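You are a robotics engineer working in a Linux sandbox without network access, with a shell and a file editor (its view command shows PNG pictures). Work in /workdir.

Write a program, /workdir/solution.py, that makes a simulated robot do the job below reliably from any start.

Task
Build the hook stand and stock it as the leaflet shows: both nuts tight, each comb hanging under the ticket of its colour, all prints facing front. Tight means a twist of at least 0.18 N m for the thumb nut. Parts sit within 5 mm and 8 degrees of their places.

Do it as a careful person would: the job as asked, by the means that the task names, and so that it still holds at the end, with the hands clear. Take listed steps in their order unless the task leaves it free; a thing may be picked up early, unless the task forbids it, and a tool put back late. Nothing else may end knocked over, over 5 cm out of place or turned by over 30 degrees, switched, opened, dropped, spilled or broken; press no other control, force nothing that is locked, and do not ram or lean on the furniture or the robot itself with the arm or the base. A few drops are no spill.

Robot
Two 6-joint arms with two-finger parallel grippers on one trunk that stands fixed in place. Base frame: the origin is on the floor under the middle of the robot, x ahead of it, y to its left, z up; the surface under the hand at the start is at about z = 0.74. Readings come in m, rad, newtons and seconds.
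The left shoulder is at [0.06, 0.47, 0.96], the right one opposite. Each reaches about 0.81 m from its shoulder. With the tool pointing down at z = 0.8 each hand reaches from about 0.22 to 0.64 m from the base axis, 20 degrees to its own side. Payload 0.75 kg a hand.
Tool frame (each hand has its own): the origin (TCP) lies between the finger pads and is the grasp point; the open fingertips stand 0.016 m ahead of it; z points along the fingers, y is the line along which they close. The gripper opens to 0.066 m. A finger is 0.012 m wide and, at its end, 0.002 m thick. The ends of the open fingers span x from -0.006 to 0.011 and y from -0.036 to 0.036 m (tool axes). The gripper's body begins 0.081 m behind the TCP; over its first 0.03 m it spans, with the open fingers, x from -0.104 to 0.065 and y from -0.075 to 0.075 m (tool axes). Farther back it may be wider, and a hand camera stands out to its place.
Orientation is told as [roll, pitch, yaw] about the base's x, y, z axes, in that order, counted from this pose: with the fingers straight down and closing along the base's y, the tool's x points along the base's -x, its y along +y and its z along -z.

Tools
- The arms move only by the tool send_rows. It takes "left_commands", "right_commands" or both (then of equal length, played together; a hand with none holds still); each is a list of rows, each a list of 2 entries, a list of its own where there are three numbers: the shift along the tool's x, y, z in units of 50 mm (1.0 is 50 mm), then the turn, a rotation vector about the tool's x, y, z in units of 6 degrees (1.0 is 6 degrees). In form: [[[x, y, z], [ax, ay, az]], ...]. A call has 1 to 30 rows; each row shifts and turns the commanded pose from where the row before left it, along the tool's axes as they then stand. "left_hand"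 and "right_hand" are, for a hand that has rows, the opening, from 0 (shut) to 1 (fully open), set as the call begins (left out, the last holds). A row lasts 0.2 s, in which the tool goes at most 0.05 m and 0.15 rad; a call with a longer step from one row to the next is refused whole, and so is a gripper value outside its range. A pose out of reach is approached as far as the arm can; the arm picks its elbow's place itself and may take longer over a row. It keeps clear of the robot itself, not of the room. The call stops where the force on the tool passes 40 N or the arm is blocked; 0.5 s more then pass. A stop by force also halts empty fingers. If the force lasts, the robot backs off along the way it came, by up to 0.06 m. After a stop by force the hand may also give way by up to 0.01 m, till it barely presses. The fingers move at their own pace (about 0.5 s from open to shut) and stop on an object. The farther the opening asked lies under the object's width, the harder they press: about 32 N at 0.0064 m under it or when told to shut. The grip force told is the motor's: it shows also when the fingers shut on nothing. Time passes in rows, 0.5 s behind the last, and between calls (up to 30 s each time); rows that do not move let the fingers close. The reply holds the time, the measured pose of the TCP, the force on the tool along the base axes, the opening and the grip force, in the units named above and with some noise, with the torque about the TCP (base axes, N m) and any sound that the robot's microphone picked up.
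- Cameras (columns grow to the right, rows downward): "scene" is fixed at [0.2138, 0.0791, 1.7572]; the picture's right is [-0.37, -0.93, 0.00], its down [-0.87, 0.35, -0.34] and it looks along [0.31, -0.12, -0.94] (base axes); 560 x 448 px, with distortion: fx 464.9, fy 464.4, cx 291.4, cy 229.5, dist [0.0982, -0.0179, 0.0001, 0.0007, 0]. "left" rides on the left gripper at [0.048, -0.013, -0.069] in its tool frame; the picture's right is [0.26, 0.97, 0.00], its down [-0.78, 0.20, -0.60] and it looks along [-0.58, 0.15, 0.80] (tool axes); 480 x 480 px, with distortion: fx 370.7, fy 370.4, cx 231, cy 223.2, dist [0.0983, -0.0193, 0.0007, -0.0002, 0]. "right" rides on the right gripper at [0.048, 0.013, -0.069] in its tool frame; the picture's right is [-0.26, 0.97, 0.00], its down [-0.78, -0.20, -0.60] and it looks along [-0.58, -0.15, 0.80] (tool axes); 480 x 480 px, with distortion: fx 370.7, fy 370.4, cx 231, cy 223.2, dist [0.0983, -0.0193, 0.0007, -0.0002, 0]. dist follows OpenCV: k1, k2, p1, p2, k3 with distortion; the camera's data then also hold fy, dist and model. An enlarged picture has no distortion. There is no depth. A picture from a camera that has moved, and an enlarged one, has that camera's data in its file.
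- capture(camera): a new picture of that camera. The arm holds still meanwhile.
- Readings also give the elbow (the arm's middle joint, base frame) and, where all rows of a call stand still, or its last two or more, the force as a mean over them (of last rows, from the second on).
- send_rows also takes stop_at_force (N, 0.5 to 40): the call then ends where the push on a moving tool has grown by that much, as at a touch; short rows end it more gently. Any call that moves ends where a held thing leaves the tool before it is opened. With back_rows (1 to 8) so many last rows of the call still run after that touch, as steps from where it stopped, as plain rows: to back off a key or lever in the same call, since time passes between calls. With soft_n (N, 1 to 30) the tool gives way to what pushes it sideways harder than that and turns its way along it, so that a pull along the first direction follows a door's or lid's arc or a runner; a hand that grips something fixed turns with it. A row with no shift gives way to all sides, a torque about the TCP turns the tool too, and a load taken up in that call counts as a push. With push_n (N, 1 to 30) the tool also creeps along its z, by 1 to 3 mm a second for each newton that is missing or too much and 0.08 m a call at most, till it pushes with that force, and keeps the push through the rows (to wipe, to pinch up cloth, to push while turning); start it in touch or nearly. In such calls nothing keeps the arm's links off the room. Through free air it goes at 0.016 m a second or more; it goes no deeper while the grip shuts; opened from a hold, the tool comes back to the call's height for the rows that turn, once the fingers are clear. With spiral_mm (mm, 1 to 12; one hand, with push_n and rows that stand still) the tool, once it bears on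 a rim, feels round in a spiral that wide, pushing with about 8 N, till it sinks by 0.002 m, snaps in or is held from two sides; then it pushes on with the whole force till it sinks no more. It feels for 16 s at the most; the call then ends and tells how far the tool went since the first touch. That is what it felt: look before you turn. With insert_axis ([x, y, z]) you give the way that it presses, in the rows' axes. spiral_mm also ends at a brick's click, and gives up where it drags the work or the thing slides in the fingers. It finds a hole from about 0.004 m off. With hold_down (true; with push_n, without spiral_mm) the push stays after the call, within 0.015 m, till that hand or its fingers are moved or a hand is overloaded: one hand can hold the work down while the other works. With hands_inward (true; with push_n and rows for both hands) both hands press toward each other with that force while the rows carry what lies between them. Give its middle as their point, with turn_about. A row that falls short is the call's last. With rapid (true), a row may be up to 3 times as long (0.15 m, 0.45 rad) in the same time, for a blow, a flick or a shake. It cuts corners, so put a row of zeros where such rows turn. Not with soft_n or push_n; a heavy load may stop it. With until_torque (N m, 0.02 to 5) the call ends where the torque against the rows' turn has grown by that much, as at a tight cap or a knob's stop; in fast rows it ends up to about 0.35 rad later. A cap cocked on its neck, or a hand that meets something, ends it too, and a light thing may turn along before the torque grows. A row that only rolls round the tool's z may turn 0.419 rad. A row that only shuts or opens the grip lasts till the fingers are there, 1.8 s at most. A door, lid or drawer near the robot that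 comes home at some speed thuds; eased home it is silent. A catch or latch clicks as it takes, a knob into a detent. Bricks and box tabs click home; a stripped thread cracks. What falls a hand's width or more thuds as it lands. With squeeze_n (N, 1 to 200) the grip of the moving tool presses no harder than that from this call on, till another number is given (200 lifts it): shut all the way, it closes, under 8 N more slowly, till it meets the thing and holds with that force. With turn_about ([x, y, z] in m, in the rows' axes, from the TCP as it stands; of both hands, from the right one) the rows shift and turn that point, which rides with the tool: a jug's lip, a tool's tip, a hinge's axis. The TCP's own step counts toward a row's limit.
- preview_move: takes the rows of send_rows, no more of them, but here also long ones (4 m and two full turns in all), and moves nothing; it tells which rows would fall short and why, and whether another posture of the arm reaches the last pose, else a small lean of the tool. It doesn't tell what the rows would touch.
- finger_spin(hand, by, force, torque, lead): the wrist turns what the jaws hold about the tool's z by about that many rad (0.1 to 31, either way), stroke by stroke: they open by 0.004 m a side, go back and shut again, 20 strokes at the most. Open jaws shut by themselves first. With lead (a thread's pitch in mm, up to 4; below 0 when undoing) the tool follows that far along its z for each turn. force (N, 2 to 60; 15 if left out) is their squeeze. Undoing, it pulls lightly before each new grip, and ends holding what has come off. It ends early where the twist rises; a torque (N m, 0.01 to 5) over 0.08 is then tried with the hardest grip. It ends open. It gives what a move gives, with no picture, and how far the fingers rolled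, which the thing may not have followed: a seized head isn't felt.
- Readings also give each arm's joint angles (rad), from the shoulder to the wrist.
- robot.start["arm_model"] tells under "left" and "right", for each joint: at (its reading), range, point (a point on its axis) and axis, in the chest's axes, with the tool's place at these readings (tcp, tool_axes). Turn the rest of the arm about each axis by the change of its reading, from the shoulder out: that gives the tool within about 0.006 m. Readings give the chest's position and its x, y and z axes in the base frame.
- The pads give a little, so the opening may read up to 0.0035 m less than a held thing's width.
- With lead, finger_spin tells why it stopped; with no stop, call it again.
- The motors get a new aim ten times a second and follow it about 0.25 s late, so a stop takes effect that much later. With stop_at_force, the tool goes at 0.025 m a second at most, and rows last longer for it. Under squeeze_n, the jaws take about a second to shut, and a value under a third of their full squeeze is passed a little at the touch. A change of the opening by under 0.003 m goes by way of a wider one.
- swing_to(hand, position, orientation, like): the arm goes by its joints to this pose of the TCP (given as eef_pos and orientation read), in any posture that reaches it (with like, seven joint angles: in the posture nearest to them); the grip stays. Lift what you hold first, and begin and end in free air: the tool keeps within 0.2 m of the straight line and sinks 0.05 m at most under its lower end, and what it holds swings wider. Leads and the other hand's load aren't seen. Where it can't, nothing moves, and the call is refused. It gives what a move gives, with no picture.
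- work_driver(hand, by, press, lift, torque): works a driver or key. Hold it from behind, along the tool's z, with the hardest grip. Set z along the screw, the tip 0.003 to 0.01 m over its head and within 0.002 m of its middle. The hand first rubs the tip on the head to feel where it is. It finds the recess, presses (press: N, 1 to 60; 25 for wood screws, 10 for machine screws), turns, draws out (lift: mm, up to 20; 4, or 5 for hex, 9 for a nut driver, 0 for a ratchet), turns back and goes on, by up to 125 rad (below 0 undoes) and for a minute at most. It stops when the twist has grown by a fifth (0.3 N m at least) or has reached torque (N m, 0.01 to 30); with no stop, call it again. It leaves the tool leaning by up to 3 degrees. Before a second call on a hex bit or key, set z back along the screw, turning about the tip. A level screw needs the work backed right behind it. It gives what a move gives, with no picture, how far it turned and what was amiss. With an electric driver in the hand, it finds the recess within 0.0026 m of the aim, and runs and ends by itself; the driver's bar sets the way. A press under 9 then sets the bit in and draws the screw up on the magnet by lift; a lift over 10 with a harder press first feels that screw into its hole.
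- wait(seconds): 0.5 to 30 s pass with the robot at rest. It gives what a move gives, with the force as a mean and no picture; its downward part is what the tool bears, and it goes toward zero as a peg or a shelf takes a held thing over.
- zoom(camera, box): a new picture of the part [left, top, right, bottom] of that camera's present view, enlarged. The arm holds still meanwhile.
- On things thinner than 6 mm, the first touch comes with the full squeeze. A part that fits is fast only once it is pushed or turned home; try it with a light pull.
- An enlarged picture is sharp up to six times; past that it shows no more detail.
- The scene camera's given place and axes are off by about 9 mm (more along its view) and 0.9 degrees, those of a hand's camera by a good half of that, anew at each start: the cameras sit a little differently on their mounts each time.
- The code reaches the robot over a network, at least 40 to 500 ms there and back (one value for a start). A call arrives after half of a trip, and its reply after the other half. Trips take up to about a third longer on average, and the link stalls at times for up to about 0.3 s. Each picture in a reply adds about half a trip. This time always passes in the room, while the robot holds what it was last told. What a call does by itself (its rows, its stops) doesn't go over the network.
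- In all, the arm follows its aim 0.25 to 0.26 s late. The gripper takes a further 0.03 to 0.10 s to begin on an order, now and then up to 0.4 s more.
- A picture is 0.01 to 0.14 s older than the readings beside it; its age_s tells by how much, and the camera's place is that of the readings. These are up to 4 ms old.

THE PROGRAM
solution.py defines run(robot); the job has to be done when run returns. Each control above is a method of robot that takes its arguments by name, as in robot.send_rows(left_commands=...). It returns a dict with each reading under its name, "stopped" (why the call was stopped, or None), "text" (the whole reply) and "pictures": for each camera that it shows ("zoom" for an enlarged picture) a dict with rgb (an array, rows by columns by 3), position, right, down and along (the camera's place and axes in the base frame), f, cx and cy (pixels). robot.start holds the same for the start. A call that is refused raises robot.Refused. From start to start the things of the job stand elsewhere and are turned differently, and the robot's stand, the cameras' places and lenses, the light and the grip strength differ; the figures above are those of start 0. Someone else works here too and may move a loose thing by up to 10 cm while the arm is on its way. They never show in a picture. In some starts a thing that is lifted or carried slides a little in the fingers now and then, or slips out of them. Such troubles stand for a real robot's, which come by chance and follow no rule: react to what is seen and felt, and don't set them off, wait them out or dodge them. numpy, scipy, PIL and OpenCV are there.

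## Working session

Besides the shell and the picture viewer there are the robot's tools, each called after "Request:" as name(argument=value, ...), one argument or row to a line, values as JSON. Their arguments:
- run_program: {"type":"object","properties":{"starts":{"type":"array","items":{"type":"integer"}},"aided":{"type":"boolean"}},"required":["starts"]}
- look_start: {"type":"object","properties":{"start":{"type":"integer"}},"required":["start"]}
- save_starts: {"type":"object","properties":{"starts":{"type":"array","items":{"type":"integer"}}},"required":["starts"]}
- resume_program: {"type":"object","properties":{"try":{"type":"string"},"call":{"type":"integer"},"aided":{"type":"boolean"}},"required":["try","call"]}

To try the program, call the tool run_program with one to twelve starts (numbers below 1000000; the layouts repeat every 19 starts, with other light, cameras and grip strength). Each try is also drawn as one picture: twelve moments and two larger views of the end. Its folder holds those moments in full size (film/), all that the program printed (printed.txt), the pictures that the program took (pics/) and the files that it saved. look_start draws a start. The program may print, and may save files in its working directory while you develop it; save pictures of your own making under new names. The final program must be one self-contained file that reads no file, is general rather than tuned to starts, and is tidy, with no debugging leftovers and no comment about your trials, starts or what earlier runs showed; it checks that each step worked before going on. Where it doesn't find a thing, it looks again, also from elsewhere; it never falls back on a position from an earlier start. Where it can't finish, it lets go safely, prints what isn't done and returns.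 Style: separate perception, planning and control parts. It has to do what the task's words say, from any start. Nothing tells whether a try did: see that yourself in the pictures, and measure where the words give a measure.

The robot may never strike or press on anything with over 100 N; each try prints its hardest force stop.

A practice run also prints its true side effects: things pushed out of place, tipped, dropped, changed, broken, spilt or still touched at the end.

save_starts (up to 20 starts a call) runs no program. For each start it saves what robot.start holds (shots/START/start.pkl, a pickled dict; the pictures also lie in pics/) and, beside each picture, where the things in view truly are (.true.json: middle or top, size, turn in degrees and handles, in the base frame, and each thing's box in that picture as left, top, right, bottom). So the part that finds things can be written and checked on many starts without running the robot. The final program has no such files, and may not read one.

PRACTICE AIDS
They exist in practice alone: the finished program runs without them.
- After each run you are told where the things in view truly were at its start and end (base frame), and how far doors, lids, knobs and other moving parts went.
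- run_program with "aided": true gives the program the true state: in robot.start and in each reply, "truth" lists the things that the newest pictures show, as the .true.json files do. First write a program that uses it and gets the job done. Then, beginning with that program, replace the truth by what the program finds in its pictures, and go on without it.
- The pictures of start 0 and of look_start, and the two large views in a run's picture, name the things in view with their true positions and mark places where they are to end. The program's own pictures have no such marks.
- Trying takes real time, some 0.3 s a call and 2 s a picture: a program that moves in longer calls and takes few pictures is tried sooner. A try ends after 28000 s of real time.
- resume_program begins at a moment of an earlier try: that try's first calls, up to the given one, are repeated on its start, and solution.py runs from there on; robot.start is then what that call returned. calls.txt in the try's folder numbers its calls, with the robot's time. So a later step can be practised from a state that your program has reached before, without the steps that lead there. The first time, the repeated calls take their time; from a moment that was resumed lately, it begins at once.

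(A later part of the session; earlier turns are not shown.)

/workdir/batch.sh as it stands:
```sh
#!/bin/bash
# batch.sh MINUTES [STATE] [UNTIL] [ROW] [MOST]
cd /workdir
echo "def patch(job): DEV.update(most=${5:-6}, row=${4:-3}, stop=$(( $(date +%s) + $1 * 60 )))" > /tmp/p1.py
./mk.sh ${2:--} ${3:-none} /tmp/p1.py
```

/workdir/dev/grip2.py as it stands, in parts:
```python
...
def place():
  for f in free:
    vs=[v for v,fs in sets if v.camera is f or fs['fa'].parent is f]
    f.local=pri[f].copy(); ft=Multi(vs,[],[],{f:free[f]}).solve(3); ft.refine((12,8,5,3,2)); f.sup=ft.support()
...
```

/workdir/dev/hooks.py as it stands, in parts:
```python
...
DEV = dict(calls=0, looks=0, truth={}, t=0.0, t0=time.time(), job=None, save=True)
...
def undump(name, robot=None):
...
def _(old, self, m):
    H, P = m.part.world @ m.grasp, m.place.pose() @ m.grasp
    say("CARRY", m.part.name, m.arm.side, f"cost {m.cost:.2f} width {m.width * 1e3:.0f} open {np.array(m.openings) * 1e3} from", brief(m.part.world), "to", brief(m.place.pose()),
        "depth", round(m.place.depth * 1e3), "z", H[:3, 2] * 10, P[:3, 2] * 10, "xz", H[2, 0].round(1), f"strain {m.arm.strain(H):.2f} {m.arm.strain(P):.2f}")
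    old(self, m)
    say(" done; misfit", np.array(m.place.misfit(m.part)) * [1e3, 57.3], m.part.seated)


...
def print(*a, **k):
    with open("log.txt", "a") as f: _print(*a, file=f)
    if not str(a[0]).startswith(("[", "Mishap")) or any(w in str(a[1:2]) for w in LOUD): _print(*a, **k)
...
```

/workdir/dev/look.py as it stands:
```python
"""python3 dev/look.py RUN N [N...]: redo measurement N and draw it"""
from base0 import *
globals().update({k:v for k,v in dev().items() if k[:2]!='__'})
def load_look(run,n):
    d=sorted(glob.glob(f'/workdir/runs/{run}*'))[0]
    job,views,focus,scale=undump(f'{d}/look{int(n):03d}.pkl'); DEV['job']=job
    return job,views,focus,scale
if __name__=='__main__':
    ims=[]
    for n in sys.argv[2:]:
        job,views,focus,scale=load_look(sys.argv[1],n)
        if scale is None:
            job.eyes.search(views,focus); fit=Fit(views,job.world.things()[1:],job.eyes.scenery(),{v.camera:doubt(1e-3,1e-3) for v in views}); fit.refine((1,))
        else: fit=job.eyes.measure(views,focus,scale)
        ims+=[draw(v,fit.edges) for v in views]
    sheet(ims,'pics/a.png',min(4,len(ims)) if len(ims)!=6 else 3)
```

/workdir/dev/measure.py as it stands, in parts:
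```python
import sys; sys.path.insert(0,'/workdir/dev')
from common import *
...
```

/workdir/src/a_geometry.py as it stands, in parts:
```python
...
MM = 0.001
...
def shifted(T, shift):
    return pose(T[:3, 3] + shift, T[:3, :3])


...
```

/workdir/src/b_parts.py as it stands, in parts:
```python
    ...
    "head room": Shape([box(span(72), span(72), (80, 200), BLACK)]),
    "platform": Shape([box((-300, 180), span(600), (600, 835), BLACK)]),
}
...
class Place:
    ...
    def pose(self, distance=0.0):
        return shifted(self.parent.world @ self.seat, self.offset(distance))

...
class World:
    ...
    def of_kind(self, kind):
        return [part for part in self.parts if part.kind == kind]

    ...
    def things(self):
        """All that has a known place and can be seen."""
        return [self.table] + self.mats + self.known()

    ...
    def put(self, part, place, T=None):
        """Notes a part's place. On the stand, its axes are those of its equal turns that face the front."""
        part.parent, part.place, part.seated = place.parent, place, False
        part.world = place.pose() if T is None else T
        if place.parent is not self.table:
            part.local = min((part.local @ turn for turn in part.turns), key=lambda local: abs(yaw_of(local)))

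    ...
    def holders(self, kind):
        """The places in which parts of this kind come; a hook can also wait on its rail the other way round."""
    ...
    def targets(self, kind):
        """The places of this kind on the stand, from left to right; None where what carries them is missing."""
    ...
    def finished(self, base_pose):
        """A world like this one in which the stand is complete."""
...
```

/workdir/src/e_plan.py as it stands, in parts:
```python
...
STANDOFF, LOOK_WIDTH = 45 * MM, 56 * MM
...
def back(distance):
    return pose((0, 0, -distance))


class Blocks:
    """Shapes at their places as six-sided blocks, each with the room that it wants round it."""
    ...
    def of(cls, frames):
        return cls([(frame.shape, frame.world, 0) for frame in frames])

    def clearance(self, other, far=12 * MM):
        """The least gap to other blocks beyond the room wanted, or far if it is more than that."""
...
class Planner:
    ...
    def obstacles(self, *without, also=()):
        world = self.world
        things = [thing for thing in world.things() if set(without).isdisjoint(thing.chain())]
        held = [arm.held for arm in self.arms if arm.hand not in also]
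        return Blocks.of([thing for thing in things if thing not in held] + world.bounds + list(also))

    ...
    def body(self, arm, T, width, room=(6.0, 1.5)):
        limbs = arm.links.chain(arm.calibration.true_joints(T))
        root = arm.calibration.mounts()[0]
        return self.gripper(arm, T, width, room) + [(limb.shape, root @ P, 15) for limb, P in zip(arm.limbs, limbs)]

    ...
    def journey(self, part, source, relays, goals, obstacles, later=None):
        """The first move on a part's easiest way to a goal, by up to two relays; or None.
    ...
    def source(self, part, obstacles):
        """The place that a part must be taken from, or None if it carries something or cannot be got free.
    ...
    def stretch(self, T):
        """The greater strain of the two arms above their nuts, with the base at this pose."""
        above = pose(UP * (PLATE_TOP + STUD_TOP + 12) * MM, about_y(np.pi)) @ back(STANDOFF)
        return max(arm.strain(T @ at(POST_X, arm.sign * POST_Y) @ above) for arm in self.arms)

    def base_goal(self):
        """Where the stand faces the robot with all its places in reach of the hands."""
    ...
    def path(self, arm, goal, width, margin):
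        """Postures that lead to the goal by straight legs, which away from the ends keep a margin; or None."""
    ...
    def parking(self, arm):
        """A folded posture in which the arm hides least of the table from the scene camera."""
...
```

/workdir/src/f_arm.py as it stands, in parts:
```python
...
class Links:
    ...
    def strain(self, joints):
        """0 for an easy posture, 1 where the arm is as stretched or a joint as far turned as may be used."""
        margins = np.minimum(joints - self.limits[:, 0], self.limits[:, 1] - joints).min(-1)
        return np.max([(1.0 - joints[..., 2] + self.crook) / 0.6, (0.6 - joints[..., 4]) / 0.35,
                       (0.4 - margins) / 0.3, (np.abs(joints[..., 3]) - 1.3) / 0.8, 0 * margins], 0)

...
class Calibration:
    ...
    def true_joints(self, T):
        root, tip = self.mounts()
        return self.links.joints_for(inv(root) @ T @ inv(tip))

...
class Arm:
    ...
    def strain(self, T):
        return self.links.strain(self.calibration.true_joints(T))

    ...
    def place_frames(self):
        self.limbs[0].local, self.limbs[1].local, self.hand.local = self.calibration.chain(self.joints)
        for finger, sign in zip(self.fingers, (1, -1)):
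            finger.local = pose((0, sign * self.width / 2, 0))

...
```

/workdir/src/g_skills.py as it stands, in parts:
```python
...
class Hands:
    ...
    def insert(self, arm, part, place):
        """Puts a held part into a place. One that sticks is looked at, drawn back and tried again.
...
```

```bash
cd /workdir && cat src/f_arm.py
```

```text
# ======================================================================================
# Control: the arms
# ======================================================================================

class Links:
    """Kinematics of an arm with waist, shoulder, elbow and a wrist whose three axes meet."""

    def __init__(self, model, chest):
        self.used = [i for i, (low, high) in enumerate(model["range"]) if high > low]
        points, axes, angles = (np.array(model[key])[self.used] for key in ("point", "axis", "at"))
        self.signs = np.where([True, False, False, True, False, True], np.sign(axes[0, 2]), 1.0)
        self.limits = np.array(model["range"])[self.used]
        self.shoulder = points[1] + chest
        upper = points[2] - points[1]
        self.upper, self.fore = np.linalg.norm(upper), np.linalg.norm(points[4] - points[2])
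        self.hand = np.linalg.norm(model["tcp"] - points[4])
        self.crook = np.arctan2(upper @ about_z(angles[0] * self.signs[0])[:, 0], upper[2]) - angles[1]

    def chain(self, joints):
        """Poses of the upper arm, the forearm and the tool."""
        waist = about_z(joints[0])
        upper, fore = waist @ about_y(joints[1] + self.crook), waist @ about_y(joints[1] + joints[2])
        tool = fore @ about_z(joints[3]) @ about_y(joints[4]) @ about_z(joints[5])
        elbow = self.shoulder + upper[:, 2] * self.upper
        tcp = elbow + fore[:, 2] * self.fore + tool[:, 2] * self.hand
        return pose(self.shoulder, upper), pose(elbow, fore), pose(tcp, tool)

    def tool(self, joints):
        return self.chain(joints)[2]

    def jacobian(self, joints):
        upper, fore, tool = self.chain(joints)
        axes = np.array([UP, upper[:3, 1], fore[:3, 1], fore[:3, 2], fore[:3, :3] @ about_z(joints[3])[:, 1], tool[:3, 2]])
        levers = [tool[:3, 3] - self.shoulder] * 2 + [tool[:3, 3] - fore[:3, 3]] + [tool[:3, 2] * self.hand] * 3
        return np.hstack([cross(axes, np.array(levers)), axes]).T

    def joints_for(self, T):
        """The postures with the elbow up and the wrist bent down; the arm is straight if a pose is too far."""
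        x, y, z = np.moveaxis(T[..., :3, 3] - T[..., :3, 2] * self.hand - self.shoulder, -1, 0)
        cosine = (x * x + y * y + z * z - self.upper ** 2 - self.fore ** 2) / (2 * self.upper * self.fore)
        waist, bend = np.arctan2(y, x), np.arccos(np.clip(cosine, -1, 1))
        lean = (np.arctan2(np.hypot(x, y), z)
                - np.arctan2(self.fore * np.sin(bend), self.upper + self.fore * np.cos(bend)))
        cw, sw, cp, sp = (f(angle)[..., None] for angle in (waist, lean + bend) for f in (np.cos, np.sin))
        outward, sideways = cw * T[..., 0, :3] + sw * T[..., 1, :3], cw * T[..., 1, :3] - sw * T[..., 0, :3]
        across, along = cp * outward - sp * T[..., 2, :3], sp * outward + cp * T[..., 2, :3]
        return np.stack([waist, lean - self.crook, bend + self.crook, np.arctan2(sideways[..., 2], across[..., 2]),
                         np.arccos(np.clip(along[..., 2], -1, 1)), np.arctan2(along[..., 1], -along[..., 0])], -1)

    def strain(self, joints):
        """0 for an easy posture, 1 where the arm is as stretched or a joint as far turned as may be used."""
        margins = np.minimum(joints - self.limits[:, 0], self.limits[:, 1] - joints).min(-1)
        return np.max([(1.0 - joints[..., 2] + self.crook) / 0.6, (0.6 - joints[..., 4]) / 0.35,
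                       (0.4 - margins) / 0.3, (np.abs(joints[..., 3]) - 1.3) / 0.8, 0 * margins], 0)

    def slack(self, joints):
        """How far each joint's command must run ahead before it turns; the shoulder's grows with its load."""
        reach = self.upper * np.sin(joints[1] + self.crook) + self.fore * np.sin(joints[1] + joints[2])
        return np.array([2.6, 5.8 + 31 * abs(reach), 8.0, 3.0, 4.3, 3.3]) * 1e-3


class Calibration:
    """Where the tool truly is for a reading: joint offsets, sag and the arm's place, learnt from pictures."""
    NOISE = doubt(0.8, 0.15).sizes

    def __init__(self, links):
        self.links = links
        self.values = np.zeros(19)
        root = doubt((12, 12, 3), (0.3, 0.3, 0.7)).sizes
        self.covariance = np.diag(np.concatenate([[0.025] * 6, [0.02] * 4, root, [0.4 * DEG] * 3]) ** 2)
        self.last, self.rest = np.full(6, 9.0), np.zeros(6)

    def loads(self, joints):
        """What the offsets and the weight of the outer arm add to each joint, for each of their values."""
        drop = self.links.jacobian(joints)[2]
        return np.hstack([np.eye(6), np.diag(-drop / [1, 0.5, 0.3, 0.2, 0.2, 1])[:, 1:5]])

    def offsets(self, joints):
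        nearness = np.exp(-np.sum((joints - self.last) ** 2) / 0.3)
        return self.loads(joints) @ self.values[:10] + self.rest * nearness

    def mounts(self):
        shoulder = pose(self.links.shoulder)
        return twisted(shoulder, self.values[10:16]) @ inv(shoulder), pose(rotation=rot(self.values[16:]))

    def chain(self, joints):
        (root, tip), (upper, fore, tool) = self.mounts(), self.links.chain(joints + self.offsets(joints))
        return root @ upper, root @ fore, root @ tool @ tip

    def tool(self, joints):
        return self.chain(joints)[2]

    def true_joints(self, T):
        root, tip = self.mounts()
        return self.links.joints_for(inv(root) @ T @ inv(tip))

    def joints_for(self, T):
        """What the joints read when the tool is truly at this pose."""
        joints = true = self.true_joints(T)
        for _ in range(2):
            joints = true - self.offsets(joints)
        return joints

    def effects(self, joints):
        T, root = self.tool(joints), np.eye(6)
        root[:3, 3:] = cross(np.eye(3), T[:3, 3] - self.links.shoulder).T
        return np.hstack([self.links.jacobian(joints) @ self.loads(joints), root, np.eye(6)[:, 3:] @ T[:3, :3]])

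    def uncertainty(self, joints):
        """The doubt of the tool's place at a posture."""
        effects = np.kron(np.eye(2), self.tool(joints)[:3, :3].T) @ self.effects(joints)
        return Doubt(np.sqrt(np.diag(effects @ self.covariance @ effects.T) + 2 * self.NOISE ** 2), np.eye(4))

    def learn(self, joints, seen, trusted):
        """Takes in the tool's place as seen; only a well seen place in a new posture teaches the whole model."""
        self.rest = np.zeros(6)
        if trusted and np.abs(joints - self.last).max() > 0.08:
            effects = self.effects(joints)
            gain = self.covariance @ effects.T @ np.linalg.inv(
                effects @ self.covariance @ effects.T + np.diag(self.NOISE ** 2))
            self.values += gain @ twist_between(self.tool(joints), seen)
            self.covariance -= gain @ effects @ self.covariance
        self.last = joints.copy()
        self.rest = wrap(self.true_joints(seen) - joints - self.offsets(joints))


class Arm:
    """One arm with its gripper and camera. Its frames tell where they truly are.

    The joints stop short of their command by their friction. So the command carries a lead in the sense in which
    each joint is to turn, and the lag that the last moves have shown. While its fingers are at a part, opening is
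    how far they may open there; dock is the place that a held part is going into or out of.
    """
    FULL_WIDTH = 0.066
    STILL = [[0.0, 0.0, 0.0], [0.0, 0.0, 0.0]]

    def __init__(self, robot, side):
        self.robot, self.side, self.sign = robot, side, 1 if side == "left" else -1
        self.links = Links(robot.start["arm_model"][side], np.array(robot.start["chest position"]))
        self.calibration = Calibration(self.links)
        self.hand = Frame(f"{side} hand", np.eye(4), None, SHAPES[f"{side} hand"])
        self.fingers = [Frame(name, np.eye(4), self.hand, SHAPES[name]) for name in ("first finger", "second finger")]
        self.limbs = [Frame(name, np.eye(4), None, SHAPES[name]) for name in ("upper arm", "forearm")]
        self.joints = self.width = self.reply = self.held = self.dock = self.opening = None
        self.command = self.sense = self.lag = self.lag_variance = None
        self.read(robot.start)
        self.forget_command()
        self.told_mount = inv(self.links.tool(self.joints)) @ camera_pose(robot.start["pictures"][side])
        self.camera = Frame(f"{side} camera", self.told_mount, self.hand)

    @property
    def body(self):
        return self.limbs + [self.hand] + self.fingers

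    @property
    def lead(self):
        return self.sense * self.links.slack(self.joints)

    def strain(self, T):
        return self.links.strain(self.calibration.true_joints(T))

    def off_stop(self, T):
        """A nearby pose, rolled back as far as keeps the last joint off its stop."""
        angle, limit = self.joints[5] + wrap(self.calibration.joints_for(T)[5] - self.joints[5]), self.links.limits[5, 1] - 0.1
        return T @ pose(rotation=about_z(np.clip(angle, -limit, limit) - angle))

    @contextlib.contextmanager
    def imagined(self, T):
        """Lets the arm's frames stand for a while as if the open hand were at this pose."""
        real = self.joints, self.width
        self.joints, self.width = self.calibration.joints_for(T), self.FULL_WIDTH
        self.place_frames()
        try:
            yield
        finally:
            self.joints, self.width = real
            self.place_frames()

    def read(self, reply):
        """Takes the joint angles from a reply, made finer by the tool's pose that it tells."""
        roll, pitch, yaw = reply[f"{self.side}_orientation"]
        told = pose(reply[f"{self.side}_eef_pos"], about_z(yaw) @ about_y(pitch) @ rot([roll, 0, 0]) @ about_y(np.pi))
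        self.width, self.reply = reply[f"{self.side}_width"], reply
        self.match(np.array(reply[f"{self.side}_joint angles"])[self.links.used] * self.links.signs, told, 8.0)

    def read_picture(self, picture):
        """Joints creep while they wait; a picture tells where they have got to."""
        self.match(self.joints, camera_pose(picture) @ inv(self.told_mount), 2.0)

    def match(self, joints, told, weight):
        weights = np.repeat([weight, 1.0], 3)
        jacobian = self.links.jacobian(joints) * weights[:, None]
        error = twist_between(self.links.tool(joints), told) * weights
        self.joints = joints + np.linalg.solve(jacobian.T @ jacobian + 0.003 * weight * np.eye(6), jacobian.T @ error)
        self.place_frames()

    def place_frames(self):
        self.limbs[0].local, self.limbs[1].local, self.hand.local = self.calibration.chain(self.joints)
        for finger, sign in zip(self.fingers, (1, -1)):
            finger.local = pose((0, sign * self.width / 2, 0))

    def rows_to(self, aim, pace=1.0):
        """Rows that take the motors' command straight to these joint angles."""
        poses = [self.links.tool(joints) for joints in np.linspace(self.command, aim, 9)]
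        shift, turn = np.max([gap_between(a, b) for a, b in zip(poses, poses[1:])], 0) * 8
        count = int(max(shift / 0.044, turn / 0.135) / pace) + 1
        poses = [self.links.tool(joints) for joints in np.linspace(self.command, aim, count + 1)]
        self.command = np.array(aim)
        steps = [inv(a) @ b for a, b in zip(poses, poses[1:])]
        return [[(step[:3, 3] / 0.05).tolist(), (rotvec(step[:3, :3]) / (6 * DEG)).tolist()] for step in steps]

    def send(self, rows, width=None, **options):
        if width is not None:
            options[f"{self.side}_hand"] = float(np.clip(width / self.FULL_WIDTH, 0, 1))
        for first in range(0, len(rows), 30):
            self.read(self.robot.send_rows(**{f"{self.side}_commands": rows[first:first + 30]}, **options))
            if self.reply["stopped"]:
                self.forget_command()
                raise Trouble(f"the {self.side} arm was stopped: {self.reply['stopped']}")

    def forget_command(self):
        self.command, self.sense, self.lag, self.lag_variance = self.joints.copy(), np.zeros(6), np.zeros(6), 1e-4

    def learn_lag(self, turned):
        """A joint that has turned shows its lag, give or take its stickiness; one that has only crept bounds it."""
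        behind, slack, way = self.command - self.joints, self.links.slack(self.joints), np.linalg.norm(turned)
        driven = np.abs(self.sense) == 1
        sense, crept = np.where(driven, self.sense, np.sign(turned)), np.abs(turned) < np.where(driven, 1.5e-3, 5e-3)
        shown = np.where(crept, np.clip(self.lag, behind - slack, behind + slack), behind - sense * slack)
        variance = self.lag_variance + 0.0006 ** 2 + (0.02 * way) ** 2
        gain = variance / (variance + 0.0025 ** 2 + (0.015 * way) ** 2)
        self.lag, self.lag_variance = self.lag + gain * (shown - self.lag), (1 - gain) * variance

    def set_width(self, width, **options):
        self.send([self.STILL], width, **options)
        self.lag_variance += 0.002 ** 2

    def shut(self, squeeze=200):
        self.set_width(0.0, squeeze_n=squeeze)

    def roll(self, goal, step=0.41, **options):
        """Turns the last joint alone to this angle; tells whether a rise in the torque ended that early."""
        angle = goal - self.command[5]
        count = int(abs(angle) / step) + 1
        rows = [[[0.0, 0.0, 0.0], [0.0, 0.0, angle / count / (6 * DEG)]]] * count
        self.command[5], self.sense[5] = goal, np.sign(angle)
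        try:
            self.send(rows, **options)
        except Trouble:
            if "torque" not in self.reply["stopped"]:
                raise
        return bool(self.reply["stopped"])

    def lead_for(self, joints, change):
        """The lead for a change that ends at this posture; a joint that is to stand still is given less of it."""
        self.sense = np.where(np.abs(change) > 1e-3, np.sign(change), self.sense / 2)
        return self.sense * self.links.slack(joints)

    def follow(self, path, pace=1.0, width=None):
        """Goes through these postures; joints that turn back first take up their slack."""
        rows, start, last, lead = [], self.joints, self.joints, self.lead
        for joints in path:
            before, lead = lead, self.lead_for(joints, joints - last)
            if np.abs(lead - before).max() > 0.01 and np.abs(joints - last).max() > 0.01:
                rows += self.rows_to(last + self.lag + self.sense * self.links.slack(last))
            self.lag = self.lag * np.exp(-np.sum((joints - last) ** 2))
            rows += self.rows_to(joints + self.lag + lead, pace)
            last = joints
        self.send(rows + [self.STILL] * (len(rows) > 4), width)
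        self.learn_lag(self.joints - start)

    def line(self, *poses):
        """Postures along straight lines from the hand's place through these poses."""
        path, last = [], self.hand.world
        for T in poses:
            twist = twist_between(last, T)
            count = int(max(np.linalg.norm(twist[:3]) / 0.02, np.linalg.norm(twist[3:]) / 0.1)) + 1
            path += [self.calibration.joints_for(twisted(last, twist * k / count)) for k in range(1, count + 1)]
            last = T
        path = np.array(path)
        if self.links.strain(path).max() > 1.5 or np.abs(np.diff([self.joints, *path], axis=0)).max() > 0.8:
            raise Trouble(f"the {self.side} arm cannot go straight there")
        return path

    def step_to(self, T, point=PINCH, lean=0.5 * DEG):
        """A short move that puts a point of the hand right and leaves a slight lean as it is; gives the miss."""
        now, aim = self.hand.world, apply(T, point)
        turn = twist_between(now, T)[3:]
        rotation = rot(turn * (np.linalg.norm(turn) > lean)) @ now[:3, :3]
        self.follow(self.line(pose(aim - rotation @ point, rotation)), 0.5)
        return aim - apply(self.hand.world, point)

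    def creep(self, poses, point=PINCH, lean=0.5 * DEG):
        """Steps through these poses, and gives up if the hand is held back."""
        lag, shortfalls = self.lag, 0
        for T in poses:
            way = unit(apply(T, point) - apply(self.hand.world, point))
            miss = self.step_to(T, point, lean)
            shortfalls = shortfalls + 1 if miss @ way > 5 * MM else 0
            if shortfalls > 1 or np.linalg.norm(miss) > 15 * MM:
                self.ease(lag)
                raise Trouble(f"something is in the way of the {self.side} hand")

    def ease(self, lag):
        """Takes back the push that has built up since the command had this lag."""
        self.lag, self.sense = lag, self.sense / 2
        self.send(self.rows_to(self.joints + self.lead + lag))


def steer(aims):
    """Sends each arm's command toward its pose in one call; what the arms fall short by is left as a pull."""
    rows = {}
    for arm, T in aims.items():
        joints = arm.calibration.joints_for(T)
        lead = arm.lead_for(joints, joints - (arm.command - arm.lead - arm.lag))
        rows[arm] = arm.rows_to(joints + lead + arm.lag, 0.15)
    count = max(map(len, rows.values()))
    reply = arm.robot.send_rows(**{f"{arm.side}_commands": own + [arm.STILL] * (count - len(own))
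                                   for arm, own in rows.items()})
    for arm in aims:
        arm.read(reply)
        if reply["stopped"]:
            arm.forget_command()
    return not reply["stopped"]
```

```bash
cd /workdir && cat > /tmp/t3.py <<'E'
import sys; sys.path.insert(0,'/workdir/dev')
from look import *
import glob
DEV['save']=False
np.set_printoptions(precision=2)
for s in (312,305):
    f=glob.glob(f'/workdir/runs/053_start{s}/state*.pkl')[0]
    j=undump(f); DEV['job']=j; p=j.planner; w=j.world
    G=p.base_goal()
    for dx in (-12,0,12,24,36):
        T=shifted(G,[dx*MM,0,0])
        st=w.finished(T); p.world=st; sign=st.of_kind('sign')[0]; st.put(sign,st.holders('sign')[0])
        for a in j.arms: a.joints=p.parking(a); a.place_frames()
        for p.daring in (False,True):
            obs=p.obstacles(sign); m=p.journey(sign,p.source(sign,obs),[],st.targets('sign'),obs)
            if m: break
        H=m.place.pose()@m.grasp; a=m.arm
        hs=np.stack([H,H@back(STANDOFF),m.place.pose(m.place.length)@m.grasp])
        gaps={t.name:round(min(Blocks(p.body(a,h,m.openings[1])).clearance(Blocks.of([t])) for h in hs)*1e3,1) for t in st.things()+st.bounds if t is not sign}
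        print(s,round(T[0,3]*1e3),f'stretch {p.stretch(T):.2f}',p.daring,f'{m.cost:.2f}',a.strain(hs),'z',H[:3,2],'q',a.calibration.true_joints(hs[a.strain(hs).argmax()]),{k:v for k,v in gaps.items() if v<8})
print(a.links.low if hasattr(a.links,'low') else a.links.__dict__.keys())
E
python3 /tmp/t3.py
```

```text
312 329 stretch 0.48 True 1.98 [0. 0. 0.] z [ 0.29  0.   -0.96] q [-1.21  0.45  1.92  0.43  0.71  0.03] {'pink comb': np.float64(5.8), 'orange comb': np.float64(5.8), 'platform': np.float64(-1.0)}
312 341 stretch 0.59 True 1.98 [0. 0. 0.] z [ 0.29  0.   -0.96] q [-1.19  0.46  1.9   0.43  0.71  0.06] {'pink comb': np.float64(5.8), 'orange comb': np.float64(5.8), 'platform': np.float64(-1.0)}
312 353 stretch 0.72 False 1.15 [0. 0. 0.] z [ 0.29  0.   -0.96] q [-1.16  0.48  1.88  0.42  0.72  0.09] {'pink comb': np.float64(5.8), 'orange comb': np.float64(5.8), 'platform': np.float64(2.6)}
312 365 stretch 0.87 False 0.69 [0. 0. 0.] z [ 0.29  0.   -0.96] q [-1.13  0.49  1.85  0.42  0.72  0.13] {'pink comb': np.float64(5.8), 'orange comb': np.float64(5.8)}
312 377 stretch 1.06 False 0.69 [0. 0. 0.] z [ 0.29  0.   -0.96] q [-1.1   0.5   1.83  0.41  0.72  0.16] {'pink comb': np.float64(5.8), 'orange comb': np.float64(5.8)}
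305 340 stretch 0.48 True 2.93 [0.64 0.62 0.61] z [ 0.29 -0.01 -0.96] q [-1.31  1.01  0.83  0.3   1.23  0.2 ] {'pink comb': np.float64(5.8), 'orange comb': np.float64(5.8), 'platform': np.float64(-1.0)}
305 352 stretch 0.60 False 2.00 [0.39 0.25 0.34] z [ 0.28 -0.18 -0.94] q [-1.28  0.94  0.98  0.27  0.97  0.22] {'pink comb': np.float64(4.6), 'orange comb': np.float64(6.0), 'platform': np.float64(1.6)}
305 364 stretch 0.73 False 1.67 [0.45 0.3  0.39] z [ 0.28 -0.18 -0.94] q [-1.26  0.96  0.95  0.26  0.98  0.25] {'pink comb': np.float64(4.6), 'orange comb': np.float64(6.0)}
305 376 stretch 0.89 False 1.81 [0.51 0.35 0.44] z [ 0.28 -0.18 -0.94] q [-1.24  0.97  0.91  0.25  0.99  0.28] {'pink comb': np.float64(4.6), 'orange comb': np.float64(6.0)}
305 388 stretch 1.09 False 1.99 [0.57 0.4  0.5 ] z [ 0.28 -0.18 -0.94] q [-1.22  0.99  0.88  0.24  1.01  0.3 ] {'pink comb': np.float64(4.6), 'orange comb': np.float64(6.0)}
dict_keys(['used', 'signs', 'limits', 'shoulder', 'upper', 'fore', 'hand', 'crook'])
```

```bash
cd /workdir && sed -i 's/span(600), (600, 835), BLACK/span(600), (600, 832), BLACK/' src/b_parts.py && ./batch.sh 62 - none 12 30 && df -h /workdir | tail -1
```

```text
/dev/vda        252G  3.2G   78G   4% /
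```

Request:
run_program(
  starts=[305,307,312,242],
  aided=true,
)

```text
start 305: the program ran to its end; ended at 1491 s after 1250 calls; force stops 0; side effects: none; picture: runs/054_start305/film.png
truly, at the start (base frame, m): hook stand base middle [0.464, -0.115, 0.762], turned -89.0 degrees; upright middle [0.555, 0.145, 0.829], turned -90.0 degrees; upright middle [0.555, 0.205, 0.829], turned -90.0 degrees; dotted back panel middle [0.42, 0.28, 0.812], turned 0.0 degrees; hook bar middle [0.358, -0.092, 0.751], turned 92.0 degrees; display hook middle [0.334, -0.333, 0.779], turned -90.0 degrees; green comb middle [0.547, -0.435, 0.801], turned -90.0 degrees; green ticket middle [0.365, 0.14, 0.766], turned -90.0 degrees; display hook middle [0.334, -0.385, 0.779], turned -90.0 degrees; pink comb middle [0.467, -0.355, 0.801], turned -90.0 degrees; pink ticket middle [0.445, 0.14, 0.766], turned -90.0 degrees; display hook middle [0.334, -0.437, 0.779], turned -90.0 degrees; orange comb middle [0.547, -0.355, 0.801], turned -90.0 degrees; orange ticket middle [0.365, 0.21, 0.766], turned -90.0 degrees; display hook middle [0.334, -0.489, 0.779], turned -90.0 degrees; purple comb middle [0.467, -0.435, 0.801], turned -90.0 degrees
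truly, at the end (base frame, m): hook stand base middle [0.361, -0.086, 0.762], turned -90.0 degrees; upright middle [0.403, 0.064, 0.837], turned -90.0 degrees; upright middle [0.404, -0.235, 0.837], turned -90.0 degrees; dotted back panel middle [0.401, -0.086, 0.82], turned -90.0 degrees; hook bar middle [0.404, -0.086, 0.9], turned -90.0 degrees; display hook middle [0.368, -0.052, 0.902], turned -90.0 degrees; green comb middle [0.353, 0.016, 0.854], turned -89.0 degrees; green ticket middle [0.402, 0.016, 0.933], turned -90.0 degrees; display hook middle [0.368, -0.121, 0.902], turned -90.0 degrees; pink comb middle [0.355, -0.052, 0.854], turned -91.0 degrees; pink ticket middle [0.402, -0.052, 0.933], turned -90.0 degrees; display hook middle [0.368, 0.016, 0.902], turned -90.0 degrees; orange comb middle [0.354, -0.121, 0.854], turned -90.0 degrees; orange ticket middle [0.402, -0.121, 0.933], turned -90.0 degrees; display hook middle [0.367, -0.188, 0.902], turned -90.0 degrees; purple comb middle [0.354, -0.188, 0.854], turned -89.0 degrees
[561 652s 615r] TROUBLE Moved('the nut lies otherwise than thought') ['carry:2755', 'pick:2470', 'grip:2425', 'approach:2414']
[564 653s 617r] TROUBLE Missing('the nut is not where it should be') ['carry:2755', 'pick:2470', 'grip:2425', 'approach:2411']
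The stand is built and stocked.
TRUE base [0.361, -0.086, 0.762] -90.0 upright: 42,150,97 y0 t0; 43,-149,97 y0 t0 | panel: 40,0,80 y0 t3 | bar: 43,0,160 y0 t0 | hook: 7,102,162 y0 t2; 7,34,162 y0 t2; 7,-35,162 y0 t2; 6,-102,162 y0 t2 | comb: g-8,102,114 y1 t2; p-6,34,114 y-1 t2; o-7,-35,114 y0 t3; p-7,-102,114 y1 t2 | ticket: g41,102,193 y0 t7; p41,34,193 y0 t4; o41,-35,193 y0 t3
real 1468 cpu 149

start 307: the program ran to its end; ended at 1737 s after 1318 calls; force stops 0; side effects: none; picture: runs/054_start307/film.png
truly, at the start (base frame, m): hook stand base middle [0.602, -0.107, 0.762], turned -90.0 degrees; upright middle [0.655, 0.145, 0.829], turned -90.0 degrees; upright middle [0.655, 0.205, 0.829], turned -90.0 degrees; dotted back panel middle [0.52, 0.28, 0.812], turned 0.0 degrees; hook bar middle [0.454, -0.099, 0.751], turned -92.0 degrees; display hook middle [0.43, -0.287, 0.751], turned 112.0 degrees; green comb middle [0.647, -0.435, 0.801], turned -90.0 degrees; green ticket middle [0.465, 0.14, 0.766], turned -90.0 degrees; display hook middle [0.434, -0.385, 0.779], turned -90.0 degrees; pink comb middle [0.567, -0.355, 0.801], turned -90.0 degrees; pink ticket middle [0.545, 0.14, 0.766], turned -90.0 degrees; display hook middle [0.434, -0.437, 0.779], turned -90.0 degrees; orange comb middle [0.647, -0.355, 0.801], turned -90.0 degrees; orange ticket middle [0.465, 0.21, 0.766], turned -90.0 degrees; display hook middle [0.434, -0.489, 0.779], turned -90.0 degrees; purple comb middle [0.567, -0.435, 0.801], turned -90.0 degrees
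truly, at the end (base frame, m): hook stand base middle [0.365, -0.087, 0.762], turned -90.0 degrees; upright middle [0.409, 0.063, 0.837], turned -91.0 degrees; upright middle [0.406, -0.237, 0.837], turned 178.0 degrees; dotted back panel middle [0.404, -0.087, 0.82], turned -90.0 degrees; hook bar middle [0.407, -0.086, 0.9], turned -91.0 degrees; display hook middle [0.37, -0.188, 0.902], turned -91.0 degrees; green comb middle [0.357, 0.015, 0.854], turned -91.0 degrees; green ticket middle [0.406, 0.015, 0.933], turned -91.0 degrees; display hook middle [0.372, 0.015, 0.902], turned -91.0 degrees; pink comb middle [0.358, -0.053, 0.854], turned -90.0 degrees; pink ticket middle [0.405, -0.053, 0.933], turned -91.0 degrees; display hook middle [0.371, -0.053, 0.902], turned -91.0 degrees; orange comb middle [0.357, -0.12, 0.854], turned -90.0 degrees; orange ticket middle [0.404, -0.121, 0.933], turned -91.0 degrees; display hook middle [0.37, -0.121, 0.902], turned -91.0 degrees; purple comb middle [0.354, -0.188, 0.854], turned -90.0 degrees
The stand is built and stocked.
TRUE base [0.365, -0.087, 0.762] -90.0 upright: 44,150,97 y-1 t0; 41,-150,97 y268 t0 | panel: 39,0,80 y0 t3 | bar: 42,1,160 y-1 t0 | hook: 7,102,162 y-1 t2; 6,34,162 y-1 t2; 5,-34,162 y-1 t2; 5,-101,162 y-1 t2 | comb: g-8,102,114 y-1 t2; p-7,34,114 y0 t3; o-8,-33,114 y0 t3; p-11,-101,114 y0 t3 | ticket: g41,102,193 y-1 t7; p40,34,193 y-1 t5; o39,-34,193 y-1 t7
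real 1620 cpu 152

start 312: the program ran to its end; ended at 1636 s after 1294 calls; force stops 0; side effects: none; picture: runs/054_start312/film.png
truly, at the start (base frame, m): hook stand base middle [0.543, 0.086, 0.762], turned -89.0 degrees; upright middle [0.605, 0.345, 0.829], turned -90.0 degrees; upright middle [0.605, 0.405, 0.829], turned -90.0 degrees; dotted back panel middle [0.47, 0.48, 0.812], turned 0.0 degrees; hook bar middle [0.396, 0.1, 0.751], turned -91.0 degrees; display hook middle [0.384, -0.133, 0.779], turned -90.0 degrees; green comb middle [0.597, -0.235, 0.801], turned -90.0 degrees; green ticket middle [0.415, 0.34, 0.766], turned -90.0 degrees; display hook middle [0.384, -0.185, 0.779], turned -90.0 degrees; pink comb middle [0.517, -0.155, 0.801], turned -90.0 degrees; pink ticket middle [0.495, 0.34, 0.766], turned -90.0 degrees; display hook middle [0.384, -0.237, 0.779], turned -90.0 degrees; orange comb middle [0.597, -0.155, 0.801], turned -90.0 degrees; orange ticket middle [0.415, 0.41, 0.766], turned -90.0 degrees; display hook middle [0.384, -0.289, 0.779], turned -90.0 degrees; purple comb middle [0.517, -0.235, 0.801], turned -90.0 degrees
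truly, at the end (base frame, m): hook stand base middle [0.377, 0.078, 0.762], turned -90.0 degrees; upright middle [0.42, 0.228, 0.837], turned 179.0 degrees; upright middle [0.418, -0.073, 0.837], turned -91.0 degrees; dotted back panel middle [0.416, 0.077, 0.82], turned -90.0 degrees; hook bar middle [0.419, 0.078, 0.9], turned 90.0 degrees; display hook middle [0.383, -0.025, 0.902], turned -90.0 degrees; green comb middle [0.366, 0.179, 0.854], turned -89.0 degrees; green ticket middle [0.417, 0.179, 0.933], turned -90.0 degrees; display hook middle [0.383, 0.179, 0.902], turned -90.0 degrees; pink comb middle [0.368, 0.111, 0.854], turned -90.0 degrees; pink ticket middle [0.416, 0.111, 0.933], turned -90.0 degrees; display hook middle [0.383, 0.111, 0.902], turned -90.0 degrees; orange comb middle [0.369, 0.044, 0.854], turned -91.0 degrees; orange ticket middle [0.417, 0.043, 0.933], turned -90.0 degrees; display hook middle [0.383, 0.043, 0.902], turned -90.0 degrees; purple comb middle [0.367, -0.025, 0.854], turned -90.0 degrees
[184 224s 227r] TROUBLE Missing('the base is not where it should be') ['move_base:2913', 'slide:2438', 'grip:2425', 'approach:2411']
The stand is built and stocked.
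TRUE base [0.377, 0.078, 0.762] -90.0 upright: 43,150,97 y269 t0; 41,-151,97 y-1 t0 | panel: 39,-1,80 y0 t3 | bar: 42,0,160 y180 t0 | hook: 6,101,162 y0 t2; 6,33,162 y0 t2; 6,-35,162 y0 t2; 6,-103,162 y0 t2 | comb: g-11,101,114 y1 t2; p-9,33,114 y0 t2; o-8,-34,114 y-1 t3; p-10,-103,114 y0 t2 | ticket: g40,101,193 y0 t3; p39,33,193 y0 t7; o40,-35,193 y0 t5
real 1561 cpu 173

start 242: the program ran to its end; ended at 1756 s after 1405 calls; force stops 1, the hardest at 40 N; side effects: none; picture: runs/054_start242/film.png
truly, at the start (base frame, m): hook stand base middle [0.518, 0.08, 0.762], turned 88.0 degrees; upright middle [0.605, 0.345, 0.829], turned -90.0 degrees; upright middle [0.605, 0.405, 0.829], turned -90.0 degrees; dotted back panel middle [0.47, 0.48, 0.812], turned 0.0 degrees; hook bar middle [0.292, 0.094, 0.751], turned 90.0 degrees; display hook middle [0.384, -0.133, 0.779], turned -90.0 degrees; green comb middle [0.597, -0.235, 0.801], turned -90.0 degrees; green ticket middle [0.415, 0.34, 0.766], turned -90.0 degrees; display hook middle [0.384, -0.185, 0.779], turned -90.0 degrees; pink comb middle [0.517, -0.155, 0.801], turned -90.0 degrees; pink ticket middle [0.495, 0.34, 0.766], turned -90.0 degrees; display hook middle [0.384, -0.237, 0.779], turned -90.0 degrees; orange comb middle [0.597, -0.155, 0.801], turned -90.0 degrees; orange ticket middle [0.415, 0.41, 0.766], turned -90.0 degrees; display hook middle [0.384, -0.289, 0.779], turned -90.0 degrees; purple comb middle [0.517, -0.235, 0.801], turned -90.0 degrees
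truly, at the end (base frame, m): hook stand base middle [0.374, 0.073, 0.762], turned -90.0 degrees; upright middle [0.417, 0.223, 0.837], turned 89.0 degrees; upright middle [0.415, -0.077, 0.837], turned -91.0 degrees; dotted back panel middle [0.419, 0.073, 0.82], turned -90.0 degrees; hook bar middle [0.417, 0.074, 0.9], turned 90.0 degrees; display hook middle [0.381, 0.04, 0.902], turned -90.0 degrees; green comb middle [0.367, 0.176, 0.854], turned -90.0 degrees; green ticket middle [0.416, 0.175, 0.933], turned -90.0 degrees; display hook middle [0.382, 0.175, 0.902], turned -90.0 degrees; pink comb middle [0.367, 0.107, 0.854], turned -89.0 degrees; pink ticket middle [0.415, 0.107, 0.933], turned -90.0 degrees; display hook middle [0.38, -0.029, 0.902], turned -90.0 degrees; orange comb middle [0.367, 0.04, 0.854], turned -91.0 degrees; orange ticket middle [0.415, 0.039, 0.933], turned -90.0 degrees; display hook middle [0.381, 0.107, 0.902], turned -90.0 degrees; purple comb middle [0.368, -0.028, 0.854], turned -89.0 degrees
[480 572s 536r] TROUBLE Trouble('the right arm was stopped: stopped in row 8 (right hand): the held thing left the tool; the commanded pose is now the measured one') ['travel:2390', 'go:2387', 'follow:2305', 'send:2255']
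The stand is built and stocked.
TRUE base [0.374, 0.073, 0.762] -90.0 upright: 43,150,97 y179 t0; 41,-150,97 y-1 t0 | panel: 45,0,80 y0 t3 | bar: 43,1,160 y180 t0 | hook: 8,102,162 y0 t2; 7,34,162 y0 t2; 7,-33,162 y0 t2; 6,-102,162 y0 t2 | comb: g-7,103,114 y0 t3; p-7,34,114 y1 t2; o-7,-33,114 y-1 t2; p-6,-101,114 y1 t3 | ticket: g42,102,193 y0 t4; p41,34,193 y0 t7; o41,-34,193 y0 t6
real 1679 cpu 162
```

```bash
cd /workdir && grep -n "STOPPED\|TROUBLE\|SOUND" runs/054*/log.txt | cut -c1-260; for r in runs/054*; do grep "done; misfit" $r/log.txt | tail -2 | cut -c1-100; done; cat dev/ctx.sh; dev/ctx.sh 054_start242 470 500 200 | head -40
```

```text
runs/054_start242/log.txt:166:[195 236s 233r] STOPPED send_rows stopped in row 3 (right hand): the force on the tool passed its limit at 40 N (the readings are from after the stop); the commanded pose is now the measured one
runs/054_start242/log.txt:209:[243 286s 280r] STOPPED send_rows stopped in row 1 (right hand): the held thing left the tool; the commanded pose is now the measured one
runs/054_start242/log.txt:485:[480 572s 536r] STOPPED send_rows stopped in row 8 (right hand): the held thing left the tool; the commanded pose is now the measured one
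runs/054_start242/log.txt:486:[480 572s 536r] TROUBLE Trouble('the right arm was stopped: stopped in row 8 (right hand): the held thing left the tool; the commanded pose is now the measured one') ['travel:2390', 'go:2387', 'follow:2305', 'send:2255']
runs/054_start305/log.txt:582:[561 652s 615r] TROUBLE Moved('the nut lies otherwise than thought') ['carry:2755', 'pick:2470', 'grip:2425', 'approach:2414']
runs/054_start305/log.txt:589:[564 653s 617r] TROUBLE Missing('the nut is not where it should be') ['carry:2755', 'pick:2470', 'grip:2425', 'approach:2411']
runs/054_start312/log.txt:158:[184 224s 227r] TROUBLE Missing('the base is not where it should be') ['move_base:2913', 'slide:2438', 'grip:2425', 'approach:2411']
[1319 1642s 1575r]  done; misfit [0.9 1.7] True
[1374 1702s 1634r]  done; misfit [ 7.5 22.9] True
[1163 1384s 1373r]  done; misfit [1.4 4. ] True
[1223 1449s 1431r]  done; misfit [ 8.3 15.7] True
[1224 1602s 1503r]  done; misfit [1.1 4. ] True
[1291 1688s 1584r]  done; misfit [ 7.1 13.1] True
[1196 1478s 1432r]  done; misfit [ 9.  17.2] True
[1264 1579s 1518r]  done; misfit [1.4 0.8] True
#!/bin/bash
# ctx.sh RUN FROM TO  (call numbers)
awk -v a=$2 -v b=$3 '{n=substr($1,2)+0; if (n>=a && n<=b) print}' /workdir/runs/$1/log.txt | sed -E 's/ [0-9]+s [0-9]+r\]/]/; s/  +/ /g; s/\[ /[/g; s/ \]/]/g' | grep -v "CHECKPOINT\| path \| route " | cut -c1-${4:-200}
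[470] step err [0.7 0.8 0.1] 0.4d lag [-1.7 -16.6 4.9 -25.6 -1. 4.7] F [17.8 3.7 -5.9] 
[471] search80 bar 0.92 [465. -349.7 740. 90.3 0.] 0.3s
[473] look81 x1.0 164_right:0.56/294 165_zoom:0.77/580 | bar:0.64/500 | right hand [0.1 -0.2 -0.3 0.2 0.1 -0.1]; bar [-0.2 0.3 0.2 -0. 0. 0.] 0.1s
[474] step err [0.3 -0.3 -0.4] 0.3d lag [-2.2 -17.2 5.7 -24. -1.2 4.4] F [17.1 5.1 -6.3] 
[475] step err [-2.3 0.1 -2.4] 0.3d lag [-2.6 -17.2 1.5 -24.3 2.3 4.5] F [16. 3.8 -4.] 
[476] step err [-0.9 0.9 0.1] 0.7d lag [-2.6 -16.5 0.3 -24.3 3. 4.8] F [-11.2 -2.5 2.4] 
[477] truth hook bar [459. -356. 752.] 180.0 0 moved 2
[477] width 0.0 -> 19.3 force 32.6
[478] truth hook bar [458. -357. 770.] 180.0 1 moved 18
[480] truth hook bar [450. -361. 751.] -178.0 0 moved 21
[480] STOPPED send_rows stopped in row 8 (right hand): the held thing left the tool; the commanded pose is now the measured one
[480] TROUBLE Trouble('the right arm was stopped: stopped in row 8 (right hand): the held thing left the tool; the commanded pose is now the measured one') ['travel:2390', 'go:2387', 'follow:2305', 's
[481] search82 base 0.74 [375.4 81.2 739.9 0.2 0.1] 0.3s
[487] search83 bar 0.94 [456.4 -352.9 740. 92.4 0.] 0.7s
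[487] CARRY bar right cost 4.82 width 20 open [37.8 37.8] from [456.4 -352.9 740. 92.4 0.] to [418.3 81.2 888.8 0.2 0.1] depth 31 z [-5. -0.2 -8.7] [-0. 5. -8.7] xz 0.5 strain 0.14 0.64
[489] search84 bar 0.94 [456.4 -353. 740. 92.4 0.] 0.2s
[491] look85 x1.0 173_right:0.66/324 174_zoom:0.79/593 | bar:0.70/500 | right hand [0.1 0.1 -0.4 0.2 0.1 0.1]; bar [-0.1 0.3 0.3 -0. -0.1 0.1] 0.1s
[493] step err [0.3 -0.1 0.] 0.1d lag [-1.1 -29.8 24.2 3.1 -6.4 -1.4] F [17.5 3.5 -5.1] 
[494] step err [0.8 -0. 0.9] 0.6d lag [-1.1 -27.7 22.8 3.4 -4.1 1.3] F [4.3 0.1 3.6] 
[495] search86 bar 0.93 [456.4 -352.9 740.3 92.5 0.1] 0.3s
[497] look87 x1.0 176_right:0.56/307 177_zoom:0.77/593 | bar:0.64/500 | right hand [-2.3 -0.3 1.2 -0.2 -0.1 0.]; bar [-1.2 -0.1 -0.3 -0. 0. -0.] 0.1s
[498] step err [0.1 -0.2 0.1] 0.4d lag [-1.1 -27.9 23.3 3.4 -4.7 1.] F [4.1 1.2 3.3] 
[499] step err [0.3 -0.6 0.] 0.5d lag [-0.8 -27.6 22.9 3.4 -4.1 1.] F [4.3 0.4 2.6] 
[500] step err [0.2 -0.2 1.1] 0.4d lag [-0.7 -27.5 23.1 3.5 -4.9 1.] F [7.6 1.5 0.8] 
```

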